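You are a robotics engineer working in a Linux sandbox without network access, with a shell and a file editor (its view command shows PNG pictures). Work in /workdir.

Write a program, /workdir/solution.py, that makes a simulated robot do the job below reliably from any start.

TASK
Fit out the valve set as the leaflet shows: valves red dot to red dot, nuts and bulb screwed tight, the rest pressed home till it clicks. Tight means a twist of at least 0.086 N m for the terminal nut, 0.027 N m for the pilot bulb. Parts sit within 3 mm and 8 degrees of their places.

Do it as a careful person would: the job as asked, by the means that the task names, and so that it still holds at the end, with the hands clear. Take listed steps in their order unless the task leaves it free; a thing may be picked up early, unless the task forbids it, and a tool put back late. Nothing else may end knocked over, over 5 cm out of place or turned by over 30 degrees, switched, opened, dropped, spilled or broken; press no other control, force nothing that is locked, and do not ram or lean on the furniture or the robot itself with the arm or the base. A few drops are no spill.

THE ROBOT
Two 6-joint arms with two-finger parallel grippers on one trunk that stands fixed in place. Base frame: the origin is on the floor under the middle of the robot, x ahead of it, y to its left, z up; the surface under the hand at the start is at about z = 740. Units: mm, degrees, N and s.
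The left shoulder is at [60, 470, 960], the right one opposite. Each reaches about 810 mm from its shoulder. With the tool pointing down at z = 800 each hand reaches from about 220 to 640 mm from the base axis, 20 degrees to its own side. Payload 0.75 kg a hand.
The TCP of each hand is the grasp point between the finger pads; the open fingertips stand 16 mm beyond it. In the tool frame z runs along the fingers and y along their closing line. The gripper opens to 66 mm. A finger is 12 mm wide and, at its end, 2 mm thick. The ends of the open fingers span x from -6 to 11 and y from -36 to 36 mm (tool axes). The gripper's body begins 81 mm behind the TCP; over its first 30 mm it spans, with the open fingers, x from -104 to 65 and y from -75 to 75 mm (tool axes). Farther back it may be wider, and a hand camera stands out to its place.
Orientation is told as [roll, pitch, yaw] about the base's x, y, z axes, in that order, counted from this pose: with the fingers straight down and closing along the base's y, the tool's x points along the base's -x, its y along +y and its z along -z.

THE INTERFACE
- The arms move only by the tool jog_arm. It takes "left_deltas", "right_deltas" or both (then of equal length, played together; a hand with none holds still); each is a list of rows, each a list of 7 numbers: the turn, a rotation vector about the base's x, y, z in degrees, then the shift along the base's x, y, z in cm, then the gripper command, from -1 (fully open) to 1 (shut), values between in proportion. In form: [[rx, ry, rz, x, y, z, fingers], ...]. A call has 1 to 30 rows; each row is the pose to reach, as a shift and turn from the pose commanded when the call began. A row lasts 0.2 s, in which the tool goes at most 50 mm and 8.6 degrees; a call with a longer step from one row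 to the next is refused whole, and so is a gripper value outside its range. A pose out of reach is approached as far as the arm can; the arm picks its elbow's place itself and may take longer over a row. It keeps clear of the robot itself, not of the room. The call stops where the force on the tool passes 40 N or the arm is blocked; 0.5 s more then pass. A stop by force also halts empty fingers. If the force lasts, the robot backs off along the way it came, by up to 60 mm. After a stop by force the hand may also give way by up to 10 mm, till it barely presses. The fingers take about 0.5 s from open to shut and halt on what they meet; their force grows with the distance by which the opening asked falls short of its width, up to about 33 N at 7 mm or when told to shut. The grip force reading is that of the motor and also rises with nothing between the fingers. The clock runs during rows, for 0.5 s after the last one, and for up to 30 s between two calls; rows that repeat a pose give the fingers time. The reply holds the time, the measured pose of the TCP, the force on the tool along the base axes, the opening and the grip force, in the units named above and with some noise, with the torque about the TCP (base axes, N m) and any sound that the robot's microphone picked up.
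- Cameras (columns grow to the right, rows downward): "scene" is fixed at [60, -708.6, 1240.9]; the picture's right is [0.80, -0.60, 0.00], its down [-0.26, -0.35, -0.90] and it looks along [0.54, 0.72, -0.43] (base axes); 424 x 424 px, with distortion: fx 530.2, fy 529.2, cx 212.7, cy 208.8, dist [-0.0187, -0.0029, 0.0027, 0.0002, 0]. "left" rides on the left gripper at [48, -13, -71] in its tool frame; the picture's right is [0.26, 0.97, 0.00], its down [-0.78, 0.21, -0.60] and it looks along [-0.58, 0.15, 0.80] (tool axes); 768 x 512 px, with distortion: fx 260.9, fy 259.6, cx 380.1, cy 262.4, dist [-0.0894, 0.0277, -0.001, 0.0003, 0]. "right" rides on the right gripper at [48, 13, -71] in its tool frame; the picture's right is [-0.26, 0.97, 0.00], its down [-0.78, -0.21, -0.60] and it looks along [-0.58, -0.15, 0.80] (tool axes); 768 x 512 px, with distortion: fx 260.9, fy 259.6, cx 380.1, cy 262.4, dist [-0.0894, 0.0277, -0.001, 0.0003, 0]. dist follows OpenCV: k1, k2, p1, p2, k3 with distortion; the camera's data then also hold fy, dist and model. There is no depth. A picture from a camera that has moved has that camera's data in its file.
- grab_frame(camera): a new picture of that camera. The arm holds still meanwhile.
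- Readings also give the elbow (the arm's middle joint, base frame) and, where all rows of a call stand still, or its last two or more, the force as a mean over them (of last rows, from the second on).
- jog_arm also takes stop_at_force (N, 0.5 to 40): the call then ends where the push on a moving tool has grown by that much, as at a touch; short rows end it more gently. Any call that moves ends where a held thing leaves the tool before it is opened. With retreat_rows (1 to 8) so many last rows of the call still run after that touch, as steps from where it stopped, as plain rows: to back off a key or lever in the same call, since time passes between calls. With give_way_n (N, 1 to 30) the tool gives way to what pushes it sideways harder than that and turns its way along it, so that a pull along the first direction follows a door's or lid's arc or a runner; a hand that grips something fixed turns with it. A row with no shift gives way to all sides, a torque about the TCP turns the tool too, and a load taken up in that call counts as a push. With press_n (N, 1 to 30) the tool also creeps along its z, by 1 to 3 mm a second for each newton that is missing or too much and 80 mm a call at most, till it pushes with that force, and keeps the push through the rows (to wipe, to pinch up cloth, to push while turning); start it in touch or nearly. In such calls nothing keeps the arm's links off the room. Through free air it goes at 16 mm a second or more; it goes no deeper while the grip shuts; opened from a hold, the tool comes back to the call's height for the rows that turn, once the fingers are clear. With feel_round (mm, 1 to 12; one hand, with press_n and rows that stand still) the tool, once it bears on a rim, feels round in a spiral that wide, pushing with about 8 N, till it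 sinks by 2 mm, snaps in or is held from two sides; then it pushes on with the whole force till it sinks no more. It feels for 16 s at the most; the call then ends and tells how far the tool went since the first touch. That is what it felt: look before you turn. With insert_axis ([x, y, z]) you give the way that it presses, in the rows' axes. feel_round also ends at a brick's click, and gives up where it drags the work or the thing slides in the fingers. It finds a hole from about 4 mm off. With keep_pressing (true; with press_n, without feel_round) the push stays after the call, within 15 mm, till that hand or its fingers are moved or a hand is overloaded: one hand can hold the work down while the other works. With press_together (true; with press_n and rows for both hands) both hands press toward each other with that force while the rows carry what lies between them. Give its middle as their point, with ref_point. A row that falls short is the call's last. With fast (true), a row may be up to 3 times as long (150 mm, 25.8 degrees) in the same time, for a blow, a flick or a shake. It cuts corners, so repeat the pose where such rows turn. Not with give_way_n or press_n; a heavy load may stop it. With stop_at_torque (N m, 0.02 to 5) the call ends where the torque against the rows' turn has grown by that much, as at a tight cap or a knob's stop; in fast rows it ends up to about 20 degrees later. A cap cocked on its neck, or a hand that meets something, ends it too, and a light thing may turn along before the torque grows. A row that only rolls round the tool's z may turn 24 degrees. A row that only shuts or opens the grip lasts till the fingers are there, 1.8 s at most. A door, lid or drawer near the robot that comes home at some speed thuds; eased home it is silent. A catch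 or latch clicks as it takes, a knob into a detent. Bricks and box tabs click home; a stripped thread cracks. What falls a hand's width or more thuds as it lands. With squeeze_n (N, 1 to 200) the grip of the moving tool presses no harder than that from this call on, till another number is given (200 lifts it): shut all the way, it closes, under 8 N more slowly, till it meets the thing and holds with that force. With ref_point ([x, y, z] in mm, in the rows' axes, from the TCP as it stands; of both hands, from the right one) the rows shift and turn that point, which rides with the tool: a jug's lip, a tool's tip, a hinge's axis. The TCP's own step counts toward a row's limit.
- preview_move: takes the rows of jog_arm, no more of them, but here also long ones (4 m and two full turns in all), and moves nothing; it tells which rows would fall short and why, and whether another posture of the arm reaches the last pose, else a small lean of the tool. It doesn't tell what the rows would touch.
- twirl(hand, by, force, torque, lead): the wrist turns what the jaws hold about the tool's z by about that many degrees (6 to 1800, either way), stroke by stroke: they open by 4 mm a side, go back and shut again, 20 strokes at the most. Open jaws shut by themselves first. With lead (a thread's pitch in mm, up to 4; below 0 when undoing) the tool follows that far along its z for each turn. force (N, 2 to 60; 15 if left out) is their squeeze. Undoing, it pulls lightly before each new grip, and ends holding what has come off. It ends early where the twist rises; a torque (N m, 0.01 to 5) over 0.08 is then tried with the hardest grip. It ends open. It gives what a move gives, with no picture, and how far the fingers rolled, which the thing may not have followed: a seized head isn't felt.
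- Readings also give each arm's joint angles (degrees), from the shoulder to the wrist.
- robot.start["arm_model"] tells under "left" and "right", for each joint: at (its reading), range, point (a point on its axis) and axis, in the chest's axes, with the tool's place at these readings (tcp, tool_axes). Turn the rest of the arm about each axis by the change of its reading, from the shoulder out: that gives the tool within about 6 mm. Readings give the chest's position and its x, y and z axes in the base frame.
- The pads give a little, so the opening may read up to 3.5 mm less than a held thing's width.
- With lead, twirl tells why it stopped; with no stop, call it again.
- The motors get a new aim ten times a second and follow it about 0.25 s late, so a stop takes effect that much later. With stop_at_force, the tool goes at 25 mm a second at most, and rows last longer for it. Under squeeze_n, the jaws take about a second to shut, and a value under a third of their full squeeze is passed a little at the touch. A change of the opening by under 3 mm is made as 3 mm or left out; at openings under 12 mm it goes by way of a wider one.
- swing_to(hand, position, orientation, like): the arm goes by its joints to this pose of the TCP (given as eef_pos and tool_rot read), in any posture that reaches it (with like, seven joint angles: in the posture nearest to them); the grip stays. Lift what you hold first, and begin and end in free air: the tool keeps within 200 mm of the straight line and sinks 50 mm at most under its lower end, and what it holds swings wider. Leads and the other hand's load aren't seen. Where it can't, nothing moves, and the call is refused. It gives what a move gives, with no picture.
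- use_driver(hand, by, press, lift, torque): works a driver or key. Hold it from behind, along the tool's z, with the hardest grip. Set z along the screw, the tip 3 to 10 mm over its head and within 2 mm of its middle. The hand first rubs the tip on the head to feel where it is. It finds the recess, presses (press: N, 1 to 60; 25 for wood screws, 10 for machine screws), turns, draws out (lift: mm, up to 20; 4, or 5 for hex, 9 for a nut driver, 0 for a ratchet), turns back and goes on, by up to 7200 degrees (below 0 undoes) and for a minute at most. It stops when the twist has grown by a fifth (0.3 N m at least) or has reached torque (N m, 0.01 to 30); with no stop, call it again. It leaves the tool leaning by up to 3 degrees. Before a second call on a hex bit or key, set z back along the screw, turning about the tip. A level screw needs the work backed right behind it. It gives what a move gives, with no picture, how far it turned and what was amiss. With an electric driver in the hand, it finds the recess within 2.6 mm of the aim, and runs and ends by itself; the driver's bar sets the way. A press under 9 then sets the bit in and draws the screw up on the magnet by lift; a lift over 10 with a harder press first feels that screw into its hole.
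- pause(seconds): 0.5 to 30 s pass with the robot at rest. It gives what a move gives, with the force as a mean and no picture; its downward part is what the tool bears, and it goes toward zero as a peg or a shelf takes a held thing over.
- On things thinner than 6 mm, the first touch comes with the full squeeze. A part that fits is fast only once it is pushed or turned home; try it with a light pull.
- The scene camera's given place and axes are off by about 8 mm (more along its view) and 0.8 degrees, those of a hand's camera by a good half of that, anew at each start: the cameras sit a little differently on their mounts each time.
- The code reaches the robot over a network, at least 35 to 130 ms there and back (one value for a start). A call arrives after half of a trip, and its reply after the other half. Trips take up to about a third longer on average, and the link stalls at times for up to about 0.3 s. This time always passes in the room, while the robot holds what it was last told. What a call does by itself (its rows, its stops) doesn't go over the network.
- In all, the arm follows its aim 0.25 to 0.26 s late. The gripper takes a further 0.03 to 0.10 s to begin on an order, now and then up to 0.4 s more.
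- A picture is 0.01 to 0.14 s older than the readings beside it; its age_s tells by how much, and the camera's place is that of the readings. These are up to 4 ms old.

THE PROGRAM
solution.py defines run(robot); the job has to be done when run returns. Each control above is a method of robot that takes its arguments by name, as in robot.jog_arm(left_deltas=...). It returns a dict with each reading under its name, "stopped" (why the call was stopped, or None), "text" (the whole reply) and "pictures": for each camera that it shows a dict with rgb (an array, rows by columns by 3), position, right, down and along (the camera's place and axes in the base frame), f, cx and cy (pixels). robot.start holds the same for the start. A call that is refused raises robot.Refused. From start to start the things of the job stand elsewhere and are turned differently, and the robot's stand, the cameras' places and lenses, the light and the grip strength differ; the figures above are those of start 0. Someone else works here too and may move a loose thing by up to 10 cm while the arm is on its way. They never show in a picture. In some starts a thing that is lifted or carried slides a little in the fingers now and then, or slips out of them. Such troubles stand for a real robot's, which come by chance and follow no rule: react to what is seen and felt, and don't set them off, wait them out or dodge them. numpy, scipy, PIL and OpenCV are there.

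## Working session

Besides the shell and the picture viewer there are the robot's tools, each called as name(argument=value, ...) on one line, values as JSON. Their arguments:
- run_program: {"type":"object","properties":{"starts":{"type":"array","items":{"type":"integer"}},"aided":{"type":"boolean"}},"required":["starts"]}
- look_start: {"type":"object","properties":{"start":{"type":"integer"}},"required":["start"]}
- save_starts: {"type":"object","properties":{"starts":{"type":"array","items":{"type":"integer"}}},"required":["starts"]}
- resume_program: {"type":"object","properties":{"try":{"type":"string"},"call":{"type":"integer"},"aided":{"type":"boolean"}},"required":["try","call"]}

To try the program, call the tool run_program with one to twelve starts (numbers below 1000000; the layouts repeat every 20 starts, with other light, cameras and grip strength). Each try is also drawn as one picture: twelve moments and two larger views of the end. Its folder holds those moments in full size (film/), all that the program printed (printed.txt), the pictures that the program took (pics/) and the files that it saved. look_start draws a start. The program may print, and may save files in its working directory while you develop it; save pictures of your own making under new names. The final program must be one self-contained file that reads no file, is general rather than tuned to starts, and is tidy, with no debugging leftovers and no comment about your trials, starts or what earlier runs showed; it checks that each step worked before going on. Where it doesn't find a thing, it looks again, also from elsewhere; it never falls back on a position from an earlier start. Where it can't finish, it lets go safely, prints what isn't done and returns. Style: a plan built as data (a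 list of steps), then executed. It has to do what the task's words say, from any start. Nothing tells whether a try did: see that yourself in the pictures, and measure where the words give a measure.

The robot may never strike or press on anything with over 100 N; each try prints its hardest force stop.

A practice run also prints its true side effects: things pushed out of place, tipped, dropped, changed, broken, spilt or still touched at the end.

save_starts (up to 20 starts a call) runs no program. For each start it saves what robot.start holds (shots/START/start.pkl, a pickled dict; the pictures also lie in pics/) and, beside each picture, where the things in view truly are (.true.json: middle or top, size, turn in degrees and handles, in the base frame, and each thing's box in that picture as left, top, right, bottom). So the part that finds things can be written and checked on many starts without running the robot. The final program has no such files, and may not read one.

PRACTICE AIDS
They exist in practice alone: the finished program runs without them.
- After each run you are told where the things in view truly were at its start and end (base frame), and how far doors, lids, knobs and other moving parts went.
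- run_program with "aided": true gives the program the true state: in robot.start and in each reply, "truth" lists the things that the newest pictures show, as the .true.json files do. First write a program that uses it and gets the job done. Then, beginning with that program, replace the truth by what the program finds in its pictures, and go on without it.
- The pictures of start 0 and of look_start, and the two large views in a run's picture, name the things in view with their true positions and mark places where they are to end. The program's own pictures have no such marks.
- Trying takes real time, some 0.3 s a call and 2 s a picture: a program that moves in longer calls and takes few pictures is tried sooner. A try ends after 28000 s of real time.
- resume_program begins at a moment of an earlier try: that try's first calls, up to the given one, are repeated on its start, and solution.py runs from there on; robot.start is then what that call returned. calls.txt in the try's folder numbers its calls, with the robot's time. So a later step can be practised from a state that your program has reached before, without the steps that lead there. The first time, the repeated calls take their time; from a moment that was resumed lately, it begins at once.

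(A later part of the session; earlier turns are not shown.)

```bash
cd /workdir; cat src/60_* src/70_*
```

```text
# ----------------------------------------------------------------------------------------
# Choosing grasps and ways. Most sockets lie beyond the reach of an upright tool, so the
# hand takes each part at the lean that it will need when it sets the part down.
# ----------------------------------------------------------------------------------------
STRAIGHT_WRIST = np.array([0, 0, 0, 0, 70, 0])
PAD, TIP = 3.0, 16.5                    # tool x of the pads' middle, tool z of the fingertips
ANY_TURN = tuple(range(0, 360, 15))


@dataclass(eq=False)
class Kind:
    """How a sort of part is held and fitted; heights count from the part's underside."""
    width: float                        # between the jaws
    tips: float                         # height of the fingertips
    bite: float                         # from the fingertips up to the gripped point
    top: float                          # height of its top
    entry: float                        # height over its seat at which it first meets the case
    caught: float                       # height over its seat below which it is surely on or in its socket
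    turns: tuple = ANY_TURN             # turns that leave the part looking the same
    closing: tuple = (0,)               # the jaws' closing line, as turns from the part's y
    room: float = 14.0                  # how much wider than the part the jaws open
    rolls: bool = False                 # whether it is round about the closing line
    stands: bool = True                 # whether it can be stood on the table
    sunk: float = 0.0                   # how deep it sits in its store
    squeeze: float = 200.0              # N; this much is no limit
    strokes: tuple = (0,)               # degrees by which it may be screwed on with one grip, the best first
    turning: float = 0.0                # degrees within which it should come down its thread
    twist: float = 0.0                  # N m at which it is tight
    last_squeeze: float = 200.0         # N, for tightening it
    misjudged: float = 2.2              # by how much its size in a picture may mislead about its distance
    rests: tuple = ((0, 0, 0),)         # how it may come to lie, as rotation vectors
    dot: tuple = ()                     # the place of its red dot

    @property
    def opening(self):
        return self.width + self.room


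@dataclass
class Grasp:
    cost: float
    arm: Arm
    pick: np.ndarray                    # the tool's pose in the frame of the part as it lies
    place: np.ndarray                   # the tool's pose in the frame of the seat
    stroke: float = 0.0


def hold(kind, heading_, lean):
    """The tool's pose in a part's frame; a positive lean lowers the camera's side."""
    height = kind.top / 2 if kind.rolls else kind.tips + kind.bite * np.cos(lean * RAD) + 5 * abs(np.sin(lean * RAD))
    return pose((0, 0, height), rz(heading_) @ ry(-lean) @ DOWN) @ pose((-PAD, 0, kind.bite - TIP))


@functools.lru_cache(maxsize=32)
def hand_points(sign, width):
    """Points all over the gripper, in the tool's frame."""
    points, along = [], np.linspace(0, 1, 16)[:, None] ** 1.4
    for side in (-1, 1):
        inner, back = finger_corners(side, width)
        ridges = np.array([a + along * (b - a) for a, b in (inner[[0, 4]], inner[[1, 2]], back[[1, 2]], back[[0, 4]])])
        points += [*ridges, *(ridges + np.roll(ridges, 1, 0)) / 2]
        points.append(list(itertools.product((16, 27), side * (width / 2 + np.array([8, 17, 27])), (-41, -50, -60))))
    for x, y, z in (((-30, -15, 0, 14, 28), np.linspace(-75, 75, 11), (-74, -100)),
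                    ((44, 55, 66), -13 * sign + np.array([-11, 0, 11]), (-68, -80, -94)),
                    ((-104, -80, -55), (-26, 0, 26), (-92, -118, -145)),
                    ((-35, 0, 35), (-35, 0, 35), (-125, -150, -175, -200))):
        points.append(list(itertools.product(x, y, z)))
    return np.concatenate(points)


class Planner:
    def __init__(self, world):
        self.world = world

    def obstacles(self, *left_out):
        things = [*self.world.stands.values(), *self.world.parts.values()]
        return Shape.joined([(thing.shape, self.world.pose(thing)) for thing in things
                             if thing not in left_out and not isinstance(thing.parent, Arm)], edges=False)

    @staticmethod
    def clearance(obstacles, points):
        return min([points[:, 2].min() - TABLE] + [obstacles.distance(points[k:k + 150], 12.0)
                                                   for k in range(0, len(points), 150)])

    def strain(self, arm, tool):
        """How awkward a pose is for an arm; infinite where it cannot work there."""
        if arm.stretch(tool) > 610:
            return np.inf
        q = self.world.joints(arm, tool, STRAIGHT_WRIST)
        stretch = arm.stretch(arm.forward(q))
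        if stretch > 594 or abs(q[4]) < 9 or (q < JOINT_RANGE[0]).any() or (q > JOINT_RANGE[1] - 2).any():
            return np.inf
        return norm((max(0, stretch - 556) / 15, max(0, 30 - abs(q[4])) / 11, q[3] / 110, q[5] / 130)) ** 2

    def crowding(self, arm, tool, width, obstacles, rises=(0, 14, 32)):
        points = carry(tool, hand_points(arm.sign, round(width)))
        gap = min(self.clearance(obstacles, points + rise * UP) for rise in rises)
        return np.inf if gap < 1.0 else (max(0, 6 - gap) / 2.2) ** 2

    def best_hold(self, arm, kind, at, holds, obstacles, bound, stroke=0.0):
        """The least (cost, hold) below bound among some holds on a part at this pose, where a stroke begins."""
        best, turned = (bound, None), [at @ pose(axes=rz(a)) for a in sorted({stroke / 2, 0, -stroke / 2})]
        strains = [max(self.strain(arm, a @ h) for a in turned) + extra for extra, h in holds]
        for k in np.argsort(strains):
            if strains[k] >= best[0]:
                break
            cost = strains[k] + max(self.crowding(arm, a @ holds[k][1], kind.opening, obstacles) for a in turned)
            if cost < best[0]:
                best = (cost, pose(axes=rz(stroke / 2)) @ holds[k][1])
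        return best

    def grasp(self, part, source, seat, bound=60.0, kind=None):
        """The easiest way for one hand to bring a part from source to seat, or None."""
        kind, obstacles, best = kind or part.kind, self.obstacles(part), Grasp(bound, None, None, None)
        price = lambda lean: (lean / 22) ** 2 + (0.6 if lean < 0 else 0)
        families = sorted(((price(lean) + 2 * k, stroke, [(0, hold(kind, closing + yaw, lean)) for yaw in kind.turns])
                           for lean in range(-64, 65, 4) for closing in kind.closing
                           for k, stroke in enumerate(kind.strokes)), key=lambda family: family[0])
        if kind.rolls:
            families = [(0, 0, [(cost / 2, h) for cost, _, holds in families for _, h in holds])]
        for (cost, stroke, holds), arm in itertools.product(families, self.world.arms.values()):
            if cost >= best.cost:
                break
            if max(norm(at[:3, 3] - arm.shoulder) for at in (source, seat)) > 830:
                continue
            placing, place = self.best_hold(arm, kind, seat, holds, obstacles, best.cost - cost, stroke)
            if place is not None:
                end_for_end = lambda h: len(kind.turns) == 2 and h[:3, 1] @ place[:3, 1] < 0
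                picks = [(extra + 3 * end_for_end(h), h) for extra, h in holds]
                picking, pick = self.best_hold(arm, kind, source, picks, obstacles, best.cost - cost - placing)
                if pick is not None:
                    best = Grasp(cost + placing + picking, arm, pick, place, stroke)
        return best if best.arm else None

    def fingertips_on(self, part, seat):
        """How a hand best stands on a seated part: (arm, opening, tool in the seat's frame, touching point)."""
        kind = replace(part.kind, width=0.4 * part.kind.width, room=0, tips=part.kind.top, bite=0, rolls=False)
        grasp = self.grasp(part, seat, seat, kind=kind)
        if grasp is None:
            raise Trouble(f'the top of the {part.name} is out of reach')
        point = np.array([PAD + np.clip(-35 * grasp.place[2, 0], -4.9, 4.9), 0, TIP])
        return grasp.arm, kind.width, pose(kind.top * UP, grasp.place[:3, :3]) @ pose(-point), point

    def by_way_of_table(self, part, source, seat, bound=60.0):
        """A free spot on the table from which another grasp gets the part to its seat: (grasp, spot) or None."""
        obstacles, case = self.obstacles(part), self.world.pose(self.world.stands['case'])
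        spots = [np.array([x, case[1, 3] + y, TABLE]) for y in (0, -50, 50) for x in (case[0, 3] - 175, 290)]
        ring = np.array([(55 * np.cos(a), 55 * np.sin(a), 10) for a in np.arange(24) * np.pi / 12] + [(0, 0, 10)])
        best = None
        for spot in [spot for spot in spots if obstacles.distance(spot + ring) > 5][:3]:
            for yaw in (0,) if part.kind.turns == ANY_TURN else (0, 45, -45):
                rest = pose(spot, rz(yaw) @ seat[:3, :3])
                onward = self.grasp(part, rest, seat, bound=bound)
                first = onward and self.grasp(part, source, rest, bound=bound - onward.cost)
                if first:
                    bound, best = first.cost + onward.cost - 0.5, (first, rest)
            if best:
                return best

    def within_reach(self, arm, tool, pivot):
        """The pose, leant about a point of the tool toward the shoulder by as much as it takes to reach it."""
        point = carry(tool, pivot)
        for _ in range(8):
            if arm.stretch(arm.forward(self.world.joints(arm, tool))) < 598:
                return tool
            tool = pose(point, turn(unit(np.cross(arm.shoulder - point, tool[:3, 2])))) @ pose(-point) @ tool
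        raise BadGrip('the place is out of reach with this grip')

    def raised(self, arm, tool, rise, near):
        """The joints for a pose lifted by rise, drawn in toward the shoulder if need be."""
        tool = shifted(tool, rise * UP)
        inward = unit((arm.shoulder - tool[:3, 3]) * [1, 1, 0])
        for _ in range(40):
            q = self.world.joints(arm, tool, near)
            if arm.stretch(arm.forward(q)) < 601:
                break
            tool = shifted(tool, 2 * inward)
        return q

    def way(self, arm, q):
        """How far to rise here, and how far above the goal to arrive, for a clear swing between."""
        obstacles, here, there = self.obstacles(), self.world.tool(arm), self.world.tool(arm, q)
        points = hand_points(arm.sign, round(arm.width))[::2]
        if arm.held:
            points = np.r_[points, carry(arm.held.at, arm.held.shape.edges[::5, :3])]
        for level in min(here[2, 3], there[2, 3]) + np.arange(0, 281, 35):
            rises = [max(0, level - tool[2, 3]) for tool in (here, there)]
            a, b = self.raised(arm, here, rises[0], arm.joints), self.raised(arm, there, rises[1], q)
            steps = np.linspace(0, 1, 3 + int(abs(b - a).max() / 2.5))
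            if all(self.clearance(obstacles, carry(self.world.tool(arm, a + (b - a) * s), points)) > 11 for s in steps):
                break
        return rises
# ----------------------------------------------------------------------------------------
# Moving and looking
# ----------------------------------------------------------------------------------------
FINGERTIPS = np.array([PAD, 0, TIP])
# How a held part may have moved: along and about the tool's axes, and straight down. Still, slid, or knocked.
HOLD_DOUBTS = ((0.7, 0.4, 0.6, 1, 3, 1, 0.3), (0.9, 0.4, 0.9, 1.2, 8, 1.2, 4), (2.5, 0.5, 2.5, 2, 20, 2, 6))
DEPTH_DOUBT = 2.5                       # of a distance that is judged by a part's size in the picture


def leaning(place, heading_, lean):
    return pose(place, rz(heading_) @ ry(-lean) @ DOWN)


def above(at, height):
    return shifted(at, height * UP)


def level_spread(at, doubts):
    """Doubts along and about the base's axes, as twists of a thing at that pose."""
    return adjoint(pose(axes=at[:3, :3].T)) @ np.diag(doubts)


class Hands:
    def __init__(self, world):
        self.world, self.planner, self.case = world, Planner(world), world.stands['case']
        self.arm = world.arms['right']      # the arm at work
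        self.depth_error = 0.0              # by how much the held part looks farther than it is

    def glide(self, arm, tool, step=14.0):
        """A straight move to a true pose."""
        start = self.world.tool(arm)
        twist, path = twist_between(start, tool), [arm.joints]
        count = int(max(norm(twist[:3]) / step, norm(twist[3:]) / 5)) + 1
        for k in range(1, count + 1):
            q = self.planner.raised(arm, twisted(start, twist * k / count), 0, path[-1])
            path.append(rolled_near(q, path[-1], 12))
        stopped = arm.trace(path[1:])
        note('glide', 'err', (self.world.tool(arm) - tool)[:3, 3], 'rot', turn_of(self.world.tool(arm)[:3, :3] @ tool[:3, :3].T), 'q', arm.joints, 'e', arm.joints - arm.aim)
        if stopped:
            raise Trouble(f'the {arm.side} arm was {stopped}')

    def rise(self, arm, height):
        self.glide(arm, above(self.world.tool(arm), height), step=20.0)

    def settle(self, arm, tool, point, tolerance=1.0):
        """Brings a point of the tool to where it is at that pose; returns by how much it is off."""
        for _ in range(2):
            self.glide(arm, tool)
            miss = carry(self.world.tool(arm), point) - carry(tool, point)
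            if norm(miss[:2]) < tolerance and abs(miss[2]) < 2 * tolerance:
                break
        return miss

    def swivel(self, arm, axis, grip, angle, **options):
        """Turns the tool about the z of the pose axis; grip is its pose there at the angle 0."""
        path, start = [arm.joints], heading((inverse(axis) @ self.world.tool(arm) @ inverse(grip))[:, 0])
        for a in np.linspace(start, angle, int(abs(angle - start) / 7) + 2):
            path.append(self.world.joints(arm, axis @ pose(axes=rz(a)) @ grip, path[-1]))
        stopped = arm.trace(path[1:], **options)
        if stopped:
            raise Trouble(f'the {arm.side} arm was {stopped}')

    def travel(self, arm, tool):
        """Goes to a pose by a clear way."""
        q = self.planner.raised(arm, tool, 0, STRAIGHT_WRIST)
        here, there = self.planner.way(arm, q)
        if here > 1:
            self.rise(arm, here)
        stopped = arm.swing(self.planner.raised(arm, tool, there, q))
        if stopped:
            raise Trouble(f'the {arm.side} arm was {stopped}')
        if there > 1:
            self.glide(arm, tool)

    def stand_by(self, arm):
        home = leaning((330, 330 * arm.sign, 990), 0, 0)
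        if norm((self.world.tool(arm) - home)[:3, 3]) > 60:
            self.travel(arm, home)

    def use(self, arm):
        """Puts an arm to work, with the other one out of its way."""
        for other in self.world.arms.values():
            if other is not arm:
                self.stand_by(other)
        self.arm = arm

    def find_stand(self, arm, stand):
        """Searches for a stand from above, from several sides if need be."""
        middle = self.world.pose(stand)[:3, 3]
        for back, aside, height in ((110, 0, 1000), (150, 70, 1000), (90, -70, 1020), (170, 0, 950)):
            place = min(middle[0] - back, 440), middle[1] + aside + 50 * arm.sign * (stand is self.case), height
            self.travel(arm, leaning(place, 0, 8))
            picture = self.world.look(arm)
            if not arm.held:
                self.world.calibrate(arm, picture)
            if self.world.find(arm, picture, stand, 130, np.arange(-42, 43, 3.5)):
                return
        raise Trouble(f'the {stand.name} was not found')

    def survey(self, first_looks, close_looks):
        """Finds the stands, and learns how the cameras sit and how the arms' readings err."""
        world = self.world
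        for side, name in first_looks:
            self.arm = world.arms[side]
            self.find_stand(self.arm, world.stands[name])
        for rounds in range(3):
            sure = {}
            for side, names, place, heading_, lean in close_looks:
                arm = world.arms[side]
                self.use(arm)
                over = carry(world.pose(world.stands[names[0]]), place)
                self.travel(arm, leaning(over, heading_ + 20 * rounds, lean))
                picture = world.look(arm)
                sure[side] = world.calibrate(arm, picture)
                for name in names:
                    world.track(arm, picture, world.stands[name])
            if all(sure.values()):
                return

    def look(self, arm, stand, without=None):
        """A new picture, in which the stand has to be where it was."""
        picture = self.world.look(arm)
        if not self.world.track(arm, picture, stand, without):
            self.find_stand(arm, stand)
            raise Trouble(f'the {stand.name} had to be found again')
        return picture

    def fit_part(self, arm, picture, part, at, spreads):
        """Fits a part round a pose, within ever wider spreads until it fits well; returns (support, pose)."""
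        camera, best = self.world.camera(arm), None
        prior, others = inverse(camera) @ at, self.world.others(arm, part)
        for spread in spreads:
            fit = locate(picture, part.shape, prior, spread, others, camera[2, :3])
            note('part', picture, part.name, fit, 'score', fit.score, twist_between(prior, fit.at))
            if best is None or fit.support > best.support + 0.08:
                best = fit
            if best.support > 0.5:
                break
        return best.support, camera @ best.at

    def look_at_held(self, arm, stand):
        """Looks how the held part sits in the fingers, in which it may have slid or turned."""
        part, picture = arm.held, self.look(arm, stand)
        at, into = self.world.pose(part), adjoint(inverse(part.at) @ pose(FINGERTIPS - 2 * UP))
        ray = unit(carry(at, part.kind.top / 2 * UP) - self.world.camera(arm)[:3, 3])
        down, deep = (np.r_[at[:3, :3].T @ way, 0, 0, 0] for way in (UP, ray))
        spreads = [np.c_[into @ np.diag(doubts[:6]), doubts[6] * down, DEPTH_DOUBT * deep] for doubts in HOLD_DOUBTS]
        expected = shifted(at, self.depth_error * ray)
        support, seen = self.fit_part(arm, picture, part, expected, spreads)
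        if support < 0.18:
            raise BadGrip(f'the {part.name} is not seen well in the fingers')
        twist = twist_between(expected, seen)
        spread = min(spreads, key=lambda s: twist @ np.linalg.solve(s @ s.T, twist) + np.linalg.slogdet(s @ s.T)[1])
        self.depth_error += DEPTH_DOUBT * np.linalg.lstsq(spread, twist, rcond=None)[0][-1]
        self.depth_error = np.clip(self.depth_error, -part.kind.misjudged, part.kind.misjudged)
        note('held', [s is spread for s in spreads].index(True), 'depth', self.depth_error, 'change', np.linalg.solve(into, twist_between(at, shifted(seen, -self.depth_error * ray))))
        self.world.attach(part, arm, shifted(seen, -self.depth_error * ray))
```

```bash
cd /workdir; cat src/75_* src/90_*
```

```text
# ----------------------------------------------------------------------------------------
# Keeping track of the loose parts, which may be moved by someone or slip out of the fingers
# ----------------------------------------------------------------------------------------
SIGHT_DOUBTS = ((1.5, 1.5, 0.3, 0.3, 0.3, 2), (6, 6, 0.5, 0.5, 0.5, 8), (4, 4, 3, 8, 8, 10))
LEVELS = TABLE + np.array([0, 8, 18.8, PANEL, PANEL + 13])      # heights of what a part can lie on
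FAINT, CLEAR = 3.5, 9.5                 # merits of a match: worth a closer look, and sure
FIELD = np.array([[260, -400, TABLE], [690, 400, 900]])         # beyond this the hands might meet the room


def resting(shape, place, axes):
    """The pose of a shape with these axes whose middle is over that place and whose lowest point is at its height."""
    points = shape.edges[:, :3] @ axes.T
    return pose(place - np.r_[(points.min(0) + points.max(0))[:2] / 2, points[:, 2].min()], axes)


def body(part, at):
    """Points on and in a part that has this pose."""
    return carry(at, np.r_[part.shape.edges[::4, :3], part.shape.solids[:, :3]])


def can_rest(points, obstacles, give):
    """Whether a body is clear of other things, within give, and stands on the table or on one of them."""
    if obstacles.distance(points) < -give:
        return False
    if points[:, 2].min() < TABLE + 4:
        return obstacles.distance(np.array([[*points.mean(0)[:2], TABLE + 4]])) > -2
    return obstacles.distance(points - 4 * UP) < -0.5


def likeness(picture, shape, fit, others, up):
    """By how much the colours within a fitted outline are better explained with the shape than without it."""
    low, high = fit.outline.pixels.min(0), fit.outline.pixels.max(0)
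    pixels = low + (high - low) * (np.indices((16, 16)).reshape(2, -1).T + 0.5) / 16
    rays, seen, misses = picture.rays(pixels), np.log(picture.sample(pixels[None])[0] + 25), []
    for sight in (Sight(others), Sight([(shape, fit.at)] + others)):
        _, which, facing = sight.cast(rays)
        miss = seen - np.log(sight.colours(which, facing, up) + 25)
        misses.append(np.minimum(np.hypot(miss.mean(1) / 3, miss.std(1) * np.sqrt(3)), 0.45))
    own = (which >= 0) & (which < sight.first[1])
    steady = sight.solids[which[own], 7]
    return (misses[0] - misses[1])[own] @ steady / max(steady.sum(), 0.3 * own.sum(), 4)


class Seeker(Hands):
    def turn_to_dot(self, picture, part, at):
        """The pose, turned about its own z so that the part's red dot lies where the picture is reddest."""
        if not part.kind.dot:
            return at
        turned = [at @ pose(axes=rz(angle)) for angle in range(0, 360, 4)]
        into = inverse(self.world.camera(self.arm))
        colours = picture.sample(picture.project(np.array([[carry(into @ t, part.kind.dot) for t in turned]])))[0]
        red = (colours[:, 0] - colours[:, 1:].max(1)) / (colours[:, 0] + 60)
        red = np.convolve(np.r_[red[-2:], red, red[:2]], np.ones(5) / 5, 'valid')
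        note('dot', red[0], red.max(), red.argmax() * 4, np.median(red))
        return turned[red.argmax()] if red.max() > red[0] + 0.1 else at

    def sight(self, arm, part):
        """Looks exactly where a part that is to be picked up stands; returns the picture."""
        at = before = self.world.pose(part)
        picture = self.look(arm, part.parent or self.case, without=part)
        may_lean = part.searches or part.parent is self.case
        spreads = [level_spread(at, doubts) for doubts in SIGHT_DOUBTS[:3 if may_lean else 2]]
        support, at = self.fit_part(arm, picture, part, at, spreads)
        if support < 0.17:
            part.mirages.append(before[:3, 3])
            raise Trouble(f'the {part.name} is not where it was')
        if part.kind.dot:
            at = self.fit_part(arm, picture, part, self.turn_to_dot(picture, part, at), spreads[:1])[1]
        self.world.attach(part, part.parent, at)
        if norm((at - before)[:3, 3]) > 12 or abs(twist_between(before, at)[5]) > 15 and part.kind.turns != ANY_TURN:
            raise Trouble(f'the {part.name} does not stand as it did')
        return picture

    def check_neighbours(self, arm, picture, part):
        """A part near by that has left its place may now be in the fingers' way."""
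        world, camera = self.world, self.world.camera(arm)
        for other in world.parts.values():
            if other is part or other.lost or other.parent is self.case:
                continue
            if norm((world.pose(other) - world.pose(part))[:2, 3]) < 140:
                at, spread = inverse(camera) @ world.pose(other), level_spread(world.pose(other), SIGHT_DOUBTS[0])
                fit = refine(picture, other.shape, at, at, spread, world.others(arm, other), camera[2, :3])
                if fit.count >= 40 and fit.support < 0.15:
                    other.lost = True
                    raise Trouble(f'the {other.name} is not where it was')

    def look_over(self, part, spot, height, heading_=0):
        """Looks at a spot from about that high, between the open fingers of the hand that gets there best."""
        world, kind, obstacles = self.world, replace(part.kind, width=66, room=0), self.planner.obstacles()
        spot = pose(np.clip(spot, *FIELD))
        views = [((lean / 20) ** 2 + ((yaw - heading_) / 40) ** 2 + more / 20,
                  leaning((0, 0, 0), yaw, lean) @ pose((15, 0, -(height + more) / np.cos(lean * RAD))))
                 for lean in range(0, 49, 12) for yaw in range(-100, 101, 25) for more in range(0, 91, 30)]
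        best = {arm: self.planner.best_hold(arm, kind, spot, views, obstacles, 60) for arm in world.arms.values()}
        arm = min(best, key=lambda a: best[a][0] - (a is self.arm))
        if best[arm][1] is None:
            return None
        self.use(arm)
        self.travel(arm, spot @ best[arm][1])
        arm.open(66)
        picture = self.look(arm, self.case, without=part)
        for stand in world.stands.values():
            if stand is not self.case:
                world.track(arm, picture, stand, part)
        return picture

    def sweep_for(self, picture, part, spot):
        """Poses round a spot at which the picture has edges like the part's, standing or lying on something."""
        camera, obstacles = self.world.camera(self.arm), self.planner.obstacles(part)
        case, eye, found = inverse(self.world.pose(self.case)), camera[:3, 3], []
        for dx, dy, tilt in itertools.product((-90, 0, 90), (-90, 0, 90), part.kind.rests):
            tile = spot[:2] + (dx, dy)
            beside_case = float(max(abs(carry(case, (*tile, 0))[:2]) - (150, 95)))
            is_round = len(part.kind.turns) > 2 or part.kind.dot
            yaws = range(0, 360 if any(tilt) else 1 if is_round else 360 // len(part.kind.turns), 12)
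            for level in [TABLE + 5] * (beside_case > -45) + [TABLE + PANEL] * (beside_case < 45):
                at = resting(part.shape, np.r_[tile, level], turn(tilt))
                if picture.shows(picture.project(carry(inverse(camera), at[:3, 3])), -40):
                    found += sweep(picture, camera, part.shape, at, 48, yaws, 0.6, 3)
        for _, at in sorted(found, key=lambda pair: -pair[0])[:24]:
            points = body(part, at)
            centre, lowest = points.mean(0), points[:, 2].min()
            for level in LEVELS[abs(LEVELS - lowest) < 20]:
                shift = (eye - centre) * (level - lowest) / (eye - centre)[2]
                if can_rest(points + shift, obstacles, 2.5 + part.kind.sunk / 4):
                    yield shifted(at, shift)

    def matches(self, picture, part, poses, sockets):
        """How likely it is that the part is near each of these poses: (merit, pose) pairs, the best first."""
        camera, others, found = self.world.camera(self.arm), self.world.others(self.arm, part), []
        obstacles = self.planner.obstacles(part)
        for at in poses:
            spread = level_spread(at, (3, 3, 1, 2, 2, 7))
            fit = locate(picture, part.shape, inverse(camera) @ at, spread, others, camera[2, :3])
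            at = camera @ fit.at
            place, upright = at[:3, 3], at[2, 2] > 0.8
            astray = [norm(place - likely[:3, 3]) for likely in (self.world.pose(part), *sockets)]
            socketed = upright and min(astray[1:]) < 12
            if (fit.count >= 20 and fit.support > 0.22 and norm(place - np.clip(place, *FIELD)) < 45
                    and (socketed or can_rest(body(part, at), obstacles, 4.5))):
                odds = (1.2 if socketed else 1 if upright else 0.6) / (1 + (min(astray) / 250) ** 2)
                odds *= 0.6 ** sum(norm(place - mirage) < 8 for mirage in part.mirages)
                found.append((odds * (fit.score + 35 * likeness(picture, part.shape, fit, others, camera[2, :3])), at))
                note('match', picture, part.name, fit, 'score', fit.score, 'merit', found[-1][0], place, 'tilt', angle_between(at[:3, 2], UP)) if found[-1][0] > FAINT else 0
        found.sort(key=lambda pair: -pair[0])
        note('best', np.array([f[0] for f in found[:3]]))
        return [(merit, self.turn_to_dot(picture, part, at)) for merit, at in found if merit > FAINT]

    def sightings(self, part, sockets):
        """Looks where the part was, at the sockets and all around, and closer at the best matches."""
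        last, middle, checked = self.world.pose(part), part.kind.top / 2 * UP, []
        likely = [last, *sockets]
        spots = [at[:3, 3] for at in likely] + [last[:3, 3] + 130 * rz(angle)[:, 0] for angle in range(0, 360, 60)]
        for spot, heading_ in zip(sorted(spots, key=lambda s: norm(s - last[:3, 3])), itertools.cycle((0, 50, -50))):
            picture = self.look_over(part, spot + middle, 115, heading_)
            if picture is None:
                continue
            found = self.matches(picture, part, [*likely, *self.sweep_for(picture, part, spot)], sockets)
            places = ((merit, carry(at, middle)) for merit, at in found)
            fresh = ((merit, place) for merit, place in places if all(norm(place - p) > 8 for p in checked))
            for merit, place in itertools.islice(fresh, 2):
                checked.append(place)
                picture = self.look_over(part, place, 55 + middle[2])
                near = [at for _, at in found if norm(carry(at, middle) - place) < 20]
                for closer, at in self.matches(picture, part, near, sockets)[:1] if picture else ():
                    yield np.sqrt(merit * closer), at

    def seek(self, part, sockets):
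        """Takes the first clear sighting of a part, or else the best one; tells whether there was any."""
        world, merit, at = self.world, 0, None
        part.searches += 1
        for sighting in self.sightings(part, sockets):
            merit, at = max((merit, at), sighting, key=lambda pair: pair[0])
            if merit > CLEAR:
                break
        if merit:
            sunk = LEVELS[:2] - body(part, at)[:, 2].min()
            at = above(at, max([0, *sunk[sunk < 4]]))
            under = [s for s in world.stands.values() if s.shape.distance(body(part, inverse(world.pose(s)) @ at)) < 3]
            note('FOUND', part, merit, under[0] if under else None, at[:3, 3], 'tilt', angle_between(at[:3, 2], UP), 'moved', norm((at - world.pose(part))[:3, 3]))
            world.attach(part, under[0] if under else None, at)
            part.lost = False
        return not part.lost
# ----------------------------------------------------------------------------------------
# The job
# ----------------------------------------------------------------------------------------
UPRIGHT, LYING = (0, 0, 0), (0, 90, 0)
RESISTOR = Kind(width=42.2, tips=2, bite=3.5, top=12, entry=6, caught=7.5, turns=(0, 180), closing=(90,), room=10,
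                rolls=True, stands=False, sunk=2)
BULB = Kind(width=16, tips=16.5, bite=5, top=31.5, entry=9.8, caught=6.5, room=10, squeeze=12, strokes=(90, 70, 50),
            turning=1200, twist=0.027, last_squeeze=16, stands=False, sunk=9.5, rests=(UPRIGHT, LYING))
STRAP = Kind(width=12.1, tips=0.5, bite=6, top=9.1, entry=10.5, caught=3.5, turns=(0, 180))
NUT = Kind(width=18.7, tips=4.5, bite=4, top=11.25, entry=9.7, caught=7, room=10, squeeze=24, strokes=(70, 55, 40),
           turning=3200, twist=0.086, rests=(UPRIGHT, LYING))
KNOB = Kind(width=20.8, tips=3.5, bite=4.5, top=17.2, entry=12, caught=8.5, rests=(UPRIGHT, LYING))
WHEEL = Kind(width=28.3, tips=7, bite=4, top=19.5, entry=13, caught=8.5)
CONDENSER = Kind(width=16.2, tips=22, bite=8, top=44.9, entry=12, caught=9, turns=(0, 180), closing=(90,),
                 stands=False, sunk=11.5, rests=(UPRIGHT, LYING))
COIL = Kind(width=14.5, tips=56, bite=8, top=77, entry=12, caught=9.3, turns=(0, 180), closing=(90,),
            stands=False, sunk=11, misjudged=5, rests=(UPRIGHT, LYING))
VALVE = Kind(width=39.5, tips=55, bite=8, top=84, entry=12, caught=9.5, turns=(0,), closing=ANY_TURN, room=12,
             sunk=11, misjudged=0.9, rests=(UPRIGHT, (0, 84.5, 0)), dot=(0, -10.47, 83.6))


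@dataclass
class Step:
    name: str
    kind: Kind
    shape: Shape
    stand: str                          # what the part lies on at first
    store: tuple                        # its place there
    seat: tuple                         # its place on the case, the height counted from the panel
    actions: tuple                      # names of the Fitter's actions

    @property
    def place(self):
        return pose(np.add(self.seat, (0, 0, PANEL)))


PRESS, SCREW, LAY = (('fetch', 'insert', last, 'confirm') for last in ('press', 'screw', 'lay'))
PRESS_UPRIGHT = ('fetch', 'insert', 'press', 'straighten')
PLAN = [
    Step('resistor', RESISTOR, resistor_shape(), 'board', (-25.9, 30.9, 7.8), (26, 2, 4), PRESS),
    Step('pilot bulb', BULB, bulb_shape(), 'board', (34, -19, 8), (124, 2, 2.9), SCREW),
    Step('copper strap', STRAP, strap_shape(), 'board', (-26, -19, 16), (103, -60, 11.6), LAY),
    Step('left nut', NUT, nut_shape(), 'board', (-30, -100, 8), (80, -60, 13.1), SCREW),
    Step('right nut', NUT, nut_shape(), 'board', (30, -100, 8), (126, -60, 13.1), SCREW),
    Step('left knob', KNOB, knob_shape(), 'board', (-30, -59, 8), (-4, -60, 1.9), PRESS),
    Step('right knob', KNOB, knob_shape(), 'board', (30, -59, 8), (34, -60, 1.9), PRESS),
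    Step('left wheel', WHEEL, wheel_shape(), 'board', (-30, 95, 8), (-115, -58, 1.9), PRESS),
    Step('right wheel', WHEEL, wheel_shape(), 'board', (30, 95, 8), (-57, -58, 1.9), PRESS),
    Step('condenser', CONDENSER, condenser_shape(), 'board', (32.1, 31, 10), (78, 2, 1), PRESS),
    Step('green coil', COIL, coil_shape(GREEN), 'rack', (-33.15, -75, 8), (-74, 2, 1), PRESS),
    Step('yellow coil', COIL, coil_shape(YELLOW), 'rack', (-33.15, 0, 8), (-28, 2, 1), PRESS),
    Step('red coil', COIL, coil_shape(CRIMSON), 'rack', (-33.15, 75, 8), (-120, 2, 1), PRESS),
    Step('third valve', VALVE, valve_shape(MIRROR), 'rack', (25, -96, 8), (36, 62.2, 1), PRESS_UPRIGHT),
    Step('second valve', VALVE, valve_shape(MIRROR), 'rack', (25, -32, 8), (-36, 62.2, 1), PRESS_UPRIGHT),
    Step('blue valve', VALVE, valve_shape(BLUE), 'rack', (25, 32, 8), (108, 62.2, 1), PRESS_UPRIGHT),
    Step('first valve', VALVE, valve_shape(MIRROR), 'rack', (25, 96, 8), (-108, 62.2, 1), PRESS_UPRIGHT),
]

# Each stand: its shape and about where to begin looking for it.
STANDS = {'rack': (rack_shape(), (520, 250)), 'board': (board_shape(), (520, -280)), 'case': (case_shape(), (520, -10))}
FIRST_LOOKS = [('left', 'rack'), ('right', 'board'), ('right', 'case')]
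# The hand, the stands it sees, and its place over the first of them, its heading and its lean.
CLOSE_LOOKS = [('right', ('case', 'board'), (60, -70, 170), 30, 20),
               ('right', ('board', 'case'), (0, -30, 150), 0, 0),
               ('left', ('case', 'rack'), (-60, -70, 170), -30, 20),
               ('left', ('rack', 'case'), (0, -70, 190), 0, 0)]


def furnish(robot):
    stands = {name: Thing(name, shape, at=pose((*place, TABLE), rz(-90))) for name, (shape, place) in STANDS.items()}
    parts = {step.name: Thing(step.name, step.shape, stands[step.stand], pose(step.store), step.kind) for step in PLAN}
    return World(robot, stands, parts)


def run(robot):
    fitter, undone = Fitter(furnish(robot), PLAN), list(PLAN)
    try:
        fitter.survey(FIRST_LOOKS, CLOSE_LOOKS)
        while undone:
            note('=====', undone[0].name, fitter)
            fitter.carry_out(undone[0])
            undone.pop(0)
    except SETBACKS as trouble:
        print(f'Stopped: {trouble}.')
    fitter.withdraw()
    print('Not done: ' + ', '.join(step.name for step in undone) + '.' if undone else 'All parts are fitted.')
```

```bash
cd /workdir; cat src/80_*
```

```text
# ----------------------------------------------------------------------------------------
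# The actions that a step of the plan is made of. Each one checks its own result and does
# only what is still wanting, so that a step can be begun again after a trouble.
# ----------------------------------------------------------------------------------------
ATTEMPTS, TOUCHES = 10, 15
GRIP_PUSHES, TOP_PUSHES = (10, 14, 18, 22, 26, 30), (12, 18, 24, 28, 32, 35, 37, 37, 39, 39, 42, 45)     # N


class Probing:
    """Where a hole may be, counted from where it is seen, after the touches that have missed it."""

    def __init__(self):
        self.places = np.indices((21, 21)).reshape(2, -1).T / 2 - 5
        self.chance = self.bell((0, 0), 0.9) + 0.04 * self.bell((0, 0), 2.2)

    def bell(self, middle, width):
        return np.exp(-0.5 * ((self.places - middle) ** 2).sum(1) / width ** 2)

    def missed(self, place):
        self.chance *= 1 - 0.8 * self.bell(place, 0.85)

    def best(self):
        return np.r_[max(self.places, key=lambda place: self.chance @ self.bell(place, 0.9)), 0]


class Fitter(Seeker):
    grasp = None                        # by which the held part was taken
    source = None                       # where it was taken from: its parent and its pose on that

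    def __init__(self, world, plan):
        super().__init__(world)
        self.plan = plan

    def seat(self, step):
        return self.world.pose(self.case) @ step.place

    def offset(self, step):
        """By how much the middle of the step's part is off its place."""
        part = self.world.parts[step.name]
        at, middle = inverse(self.seat(step)) @ self.world.pose(part), part.kind.top / 2 * UP
        note('STATE', at[:3, 3], 'tilt', at[:2, 2] / RAD, 'yaw', heading(at[:, 0]))
        return carry(at, middle) - middle

    def seated(self, step):
        """Whether the part stands free on or in its socket."""
        part, off = self.world.parts[step.name], self.offset(step)
        return (part.parent is self.case and norm(off[:2]) < 3.5 and off[2] < part.kind.caught + 1.5
                and angle_between(self.world.pose(part)[:3, 2], UP) < 12)

    def pick(self, part, grasp):
        world, arm, kind = self.world, grasp.arm, part.kind
        goal = lambda: world.pose(part) @ grasp.pick
        tallest = max(world.pose(p)[2, 3] + p.kind.top for p in world.parts.values() if p.parent is part.parent)
        self.use(arm)
        arm.open(kind.opening)
        self.travel(arm, above(goal(), max(26, tallest + 12 - carry(goal(), FINGERTIPS)[2])))
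        self.check_neighbours(arm, self.sight(arm, part), part)
        self.glide(arm, above(goal(), 16))
        self.sight(arm, part)
        if self.settle(arm, goal(), FINGERTIPS)[2] > 4.5:
            raise Trouble(f'the fingers did not get down beside the {part.name}')
        arm.open(0, squeeze_n=kind.squeeze)
        note('closed', arm.width)
        if not -4.5 < arm.width - kind.width < 1.5:
            part.mirages.append(world.pose(part)[:3, 3])
            raise Trouble(f'the fingers did not close on the {part.name}')
        self.grasp, self.source, self.depth_error = grasp, (part.parent, part.at), 0.0
        world.attach(part, arm)
        part.at = shifted(part.at, (0, -carry(part.at, kind.top / 2 * UP)[1], 0)) @ grasp.pick @ inverse(grasp.place)
        arm.held = part
        self.rise(arm, 28)
        world.sounds.clear()
        self.look_at_held(arm, self.source[0] or self.case)

    def lower(self, arm, stand, place, entry, caught):
        """Lowers the held part to a pose on a stand or the table, feeling for the hole; tells whether it went in."""
        world, part, probing, drift, rim = self.world, arm.held, Probing(), np.zeros(3), entry + 1
        there = lambda: world.pose(stand) @ place if stand else place
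        goal = lambda shift: self.planner.within_reach(arm, shifted(there(), shift) @ inverse(part.at), part.at[:3, 3])
        self.travel(arm, above(there(), entry + 28) @ inverse(part.at))
        self.look_at_held(arm, stand or self.case)
        for count in range(TOUCHES):
            probe = probing.best()
            self.glide(arm, goal(probe + (entry + 9) * UP - drift))
            if count % 3 == 0:
                self.look_at_held(arm, stand or self.case)
            landing = probe
            for aimed in (*np.arange(entry + 5.5, 0.5, -3.5), -1.5):
                self.glide(arm, goal(probe + aimed * UP - drift))
                foot = (world.pose(part) - there())[:3, 3]
                note('FOOT', aimed, foot, 'probe', probe[:2], 'drift', drift)
                if aimed > entry:
                    landing = foot
                    drift = np.clip(drift + 0.6 * (foot - probe - aimed * UP) * [1, 1, 0], -3, 3)
                elif foot[2] > aimed + 2.6:
                    break
            if foot[2] < caught + rim - entry - 1 and norm(foot[:2]) < 6:
                return True
            note('missed', foot)
            probing.missed((landing + foot)[:2] / 2)
            rim += 0.5 * np.clip(foot[2] - rim, 0, 3)
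        return False

    def let_go(self, arm, parent, at):
        part, arm.held = arm.held, None
        self.world.attach(part, parent, at)
        arm.relax()
        arm.open(part.kind.opening)

    def set_down(self, arm, stand, place):
        """Sets the held part down on the table or back where it came from."""
        part, depth = arm.held, arm.held.kind.sunk if stand else 0
        went_in = self.lower(arm, stand, place, depth + 1, max(3.5, depth - 4))
        at = self.world.pose(stand) @ place if stand else place
        self.let_go(arm, stand, shifted(at, (self.world.pose(part) - at)[:3, 3] * [1, 1, 0]))
        part.lost = not went_in
        self.rise(arm, 35)

    def put_back(self, arm):
        parent, at = self.source
        self.set_down(arm, parent, at @ self.grasp.pick @ inverse(self.grasp.place))

    def find(self, step):
        store = self.world.pose(self.world.stands[step.stand]) @ pose(step.store)
        return self.seek(self.world.parts[step.name], [self.seat(step), store])

    def fetch(self, step):
        """Takes the part up so that it can be fitted, standing it on the table once if that is easier."""
        part, planner = self.world.parts[step.name], self.planner
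        if part.lost and not self.find(step):
            raise Trouble(f'the {part.name} was not found')
        if self.arm.held or self.seated(step) and not part.stuck:
            return
        part.home = part.stuck = False
        grasp = planner.grasp(part, self.world.pose(part), self.seat(step))
        if part.kind.stands and (grasp is None or grasp.cost > 8 and part.parent):
            bound = grasp.cost - 3 if grasp else 60
            detour = planner.by_way_of_table(part, self.world.pose(part), self.seat(step), bound)
            if detour:
                note('via table', detour[0].arm.side, detour[0].cost)
                self.pick(part, detour[0])
                self.set_down(detour[0].arm, None, detour[1])
                grasp = planner.grasp(part, self.world.pose(part), self.seat(step))
        if grasp is None:
            raise Trouble(f'the {part.name} is out of reach')
        note('grasp', grasp.arm.side, grasp.cost, -np.arcsin(grasp.place[2, 0]) / RAD, grasp.stroke)
        self.pick(part, grasp)

    def insert(self, step):
        """Lowers the part into its socket or onto its post, as far as it goes freely."""
        if self.arm.held and not self.lower(self.arm, self.case, step.place, step.kind.entry, step.kind.caught):
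            raise BadGrip(f'the {step.name} does not go in')

    def lay(self, step):
        if self.arm.held:
            self.let_go(self.arm, self.case, self.seat(step))
            self.rise(self.arm, 30)

    def push(self, arm, tool, point, forces):
        """Pushes down until it clicks or that point of the tool sinks past its place; steers a tipping part back."""
        steer = np.zeros(3)
        for force in forces:
            off = carry(self.world.tool(arm), point) - carry(tool, point)
            note('push', force, off[2], off[:2], 'steer', steer[:2], arm.force)
            if self.world.clicked() or off[2] < -4:
                break
            steer = steer - 0.5 * (off - np.clip(off, -0.7, 0.7)) * [1, 1, 0]
            steer *= 4 / max(4, norm(steer))
            if arm.bear_down(self.world.joints(arm, above(tool, off[2] - 0.5)), point, steer - force * UP):
                break
        note('pushed', carry(self.world.tool(arm), point) - carry(tool, point))
        arm.relax()

    def press(self, step):
        """Presses the part home till it clicks: in the grip, or else with the fingertips from above."""
        part, arm, kind = self.world.parts[step.name], self.arm, step.kind
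        if arm.held:
            tool = self.planner.within_reach(arm, self.seat(step) @ inverse(part.at), part.at[:3, 3])
            self.push(arm, tool, carry(part.at, (kind.tips + kind.bite) * UP), GRIP_PUSHES)
            if not self.world.clicked():
                self.look_at_held(arm, self.case)
                if self.offset(step)[2] > kind.caught:
                    raise Trouble(f'the {part.name} is not in its socket')
            self.let_go(arm, self.case, self.seat(step) if self.world.clicked() else self.world.pose(part))
            self.rise(arm, 30)
        if not self.world.clicked():
            self.press_from_above(step)
        part.home, part.stuck = self.world.clicked(), not self.world.clicked()
        if part.stuck:
            raise Trouble(f'the {part.name} does not click home')

    def press_from_above(self, step):
        part = self.world.parts[step.name]
        arm, opening, tool, point = self.planner.fingertips_on(part, self.seat(step))
        self.use(arm)
        self.travel(arm, above(self.seat(step) @ tool, 28))
        arm.open(opening)
        at = self.seen_seated(step, (0.7, 0.7, 1.5, 2.5, 2.5, 2))
        self.world.attach(part, self.case, self.seat(step) @ at)
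        tool, top = self.seat(step) @ tool, part.kind.top * UP
        landing = shifted(tool, (carry(self.world.pose(part), top) - carry(self.seat(step), top)) * [1, 1, 0])
        note('landing', (landing - tool)[:2, 3], twist_between(pose(), at))
        self.settle(arm, above(landing, part.kind.caught + 3), point)
        for height in np.arange(part.kind.caught - 1, -2, -3):
            self.glide(arm, above(landing, height))
            reached = (carry(self.world.tool(arm), point) - carry(tool, point))[2]
            if reached > height + 2:
                break
        if reached < part.kind.caught + 2.5:
            self.push(arm, tool, point, TOP_PUSHES)
        self.rise(arm, 30)

    def seen_seated(self, step, doubts):
        """Where the part is seen to sit, in the frame of its seat."""
        part = self.world.parts[step.name]
        picture = self.look(self.arm, self.case, without=part)
        support, at = self.fit_part(self.arm, picture, part, self.world.pose(part), [np.diag(doubts)])
        at = inverse(self.seat(step)) @ at
        note('SEATED', twist_between(pose(), at))
        if support < 0.2 or norm(at[:2, 3]) > 4:
            raise Trouble(f'the {part.name} is not seen in its place')
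        return at

    def confirm(self, step):
        self.seen_seated(step, (0.7, 0.7, 1.5, 1, 1, 1.5))

    def seen_off_middle(self, step):
        """By how much the middle of a part that is home is seen to lean away from its place."""
        at = self.seen_seated(step, (0.5, 0.5, 0.3, 3, 3, 1.5))
        self.world.attach(self.world.parts[step.name], self.case, self.seat(step) @ at)
        note('LEAN', self.offset(step))
        return norm(self.offset(step)[:2])

    def rock_upright(self, step):
        """Grips a leaning part and, bearing down on it, eases the gripped point over the middle of its socket."""
        self.reach_round(step)
        world, arm, gripped = self.world, self.arm, (step.kind.tips + step.kind.bite) * UP
        point = carry(inverse(world.tool(arm)) @ world.pose(world.parts[step.name]), gripped) * [1, 0, 1]
        arm.open(0, squeeze_n=step.kind.squeeze)
        off = lambda: (carry(world.tool(arm), point) - carry(self.seat(step), gripped)) * [1, 1, 0]
        upright, steer = world.joints(arm, shifted(world.tool(arm), -off())), np.zeros(3)
        for _ in range(8):
            note('rock', off()[:2], 'steer', steer[:2], arm.force)
            if norm(off()) < 0.5 or arm.bear_down(upright, point, steer - 12 * UP):
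                break
            steer = steer - 2 * off() / max(1, norm(off()))
            steer *= 9 / max(9, norm(steer))
        arm.relax()
        note('rocked', off()[:2])
        arm.open(step.kind.opening)
        self.rise(arm, 30)

    def straighten(self, step):
        """A valve that is home can still rock in its socket; sets it upright if it is seen to lean."""
        for _ in range(3):
            if self.seen_off_middle(step) < 1.2:
                return
            self.rock_upright(step)
        if self.seen_off_middle(step) > 2.3:
            raise Trouble(f'the {step.name} leans')

    def stroke(self, step, squeeze):
        """Turns the part clockwise with that squeeze, or the bare fingers with none; returns the twist at the end."""
        arm, grasp, kind = self.arm, self.grasp, step.kind
        if squeeze:
            arm.open(0, squeeze_n=squeeze)
            if arm.width < kind.width - 5:
                raise Trouble(f'the fingers did not close on the {step.name}')
        self.swivel(arm, self.seat(step), grasp.place, -grasp.stroke, push=1.5, rest=0)
        twist = arm.twist_about(self.seat(step)[:3, 3] + (arm.told - self.world.tool(arm))[:3, 3])
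        note('stroke', squeeze, 'twist', twist, 'tz', arm.torque[2], 'w', arm.width)
        if squeeze:
            arm.open(kind.opening)
        self.swivel(arm, self.seat(step), grasp.place, 0)
        return twist

    def reach_round(self, step):
        """Brings the open fingers round a part that stands in its place; a held one is started on its thread."""
        part, seat = self.world.parts[step.name], self.seat(step)
        if self.arm.held:
            self.swivel(self.arm, above(seat, self.offset(step)[2]), inverse(part.at), -self.grasp.stroke, push=4)
            self.let_go(self.arm, self.case, above(seat, self.offset(step)[2]))
            self.swivel(self.arm, seat, self.grasp.place, 0)
            return
        self.grasp = self.planner.grasp(part, seat, seat)
        if self.grasp is None:
            raise Trouble(f'the {part.name} is out of reach')
        self.use(self.grasp.arm)
        self.arm.open(part.kind.opening)
        self.travel(self.arm, above(seat @ self.grasp.place, 30))
        self.look(self.arm, self.case, without=part)
        self.settle(self.arm, self.seat(step) @ self.grasp.place, FINGERTIPS)

    def screw(self, step):
        """Screws the part down stroke by stroke, until the twist has stayed over the tight mark three times."""
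        part, kind = self.world.parts[step.name], step.kind
        if part.home:
            return
        self.reach_round(step)
        idle, twists = np.mean([self.stroke(step, 0) for _ in range(3)]), []
        for count in range(int(kind.turning / self.grasp.stroke) + 8):
            if count % 2 == 0 or twists:
                height = self.seen_seated(step, (0.5, 0.5, 2, 1.5, 1.5, 1.5))[2, 3]
                self.world.attach(part, self.case, above(self.seat(step), height))
                note('HEIGHT', count, height, 'idle', idle)
            firm = height < 1.5 and (twists or count % 3 == 0)
            twist = self.stroke(step, kind.last_squeeze if firm else kind.squeeze) - idle
            twists = twists + [twist * bool(firm)] if twist > 0.045 and height < 1.5 else []
            part.home = len(twists) >= 3 and min(twists[-3:]) > 0 and np.mean(twists[-3:]) > kind.twist + 0.01
            if part.home:
                note('tight', count, np.array(twists))
                break
        self.rise(self.arm, 30)
        if not part.home:
            raise Trouble(f'the {part.name} does not come tight')

    def get_clear(self):
        """Lets go of what the hand grips without carrying it, and lifts the hand."""
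        arm = self.arm
        arm.relax()
        for part in self.world.parts.values():
            if part.parent is arm and part is not arm.held:
                at = self.world.pose(part)
                self.world.attach(part, None, above(at, TABLE - at[2, 3]))
        if not arm.held and arm.fingers == 1:
            arm.open(arm.width + 10)
        if self.world.tool(arm)[2, 3] < 930:
            self.rise(arm, 35)

    def recover(self, step, trouble):
        """Clears the hand after a trouble, and has the parts looked for whose places are in doubt."""
        self.get_clear()
        if self.arm.held and isinstance(trouble, BadGrip):
            self.put_back(self.arm)
        if not self.arm.held:
            self.world.parts[step.name].lost = not self.world.parts[step.name].stuck
            for other in self.plan:
                part = self.world.parts[other.name]
                if other is not step and part.lost and part.searches == 0:
                    self.find(other)

    def carry_out(self, step):
        trouble = None
        self.world.sounds.clear()
        for _ in range(ATTEMPTS):
            try:
                if trouble:
                    self.recover(step, trouble)
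                for action in step.actions:
                    getattr(self, action)(step)
                return
            except SETBACKS as new:
                trouble = new
                print(f'{step.name}: {trouble}')
                note('TROUBLE', trouble)
        raise trouble

    def withdraw(self):
        """Puts down what is still held, and takes both hands away from the work."""
        for _ in range(3):
            try:
                self.get_clear()
                if self.arm.held:
                    self.put_back(self.arm)
                for arm in self.world.arms.values():
                    self.stand_by(arm)
                return
            except SETBACKS as trouble:
                print(f'withdrawing: {trouble}')
```

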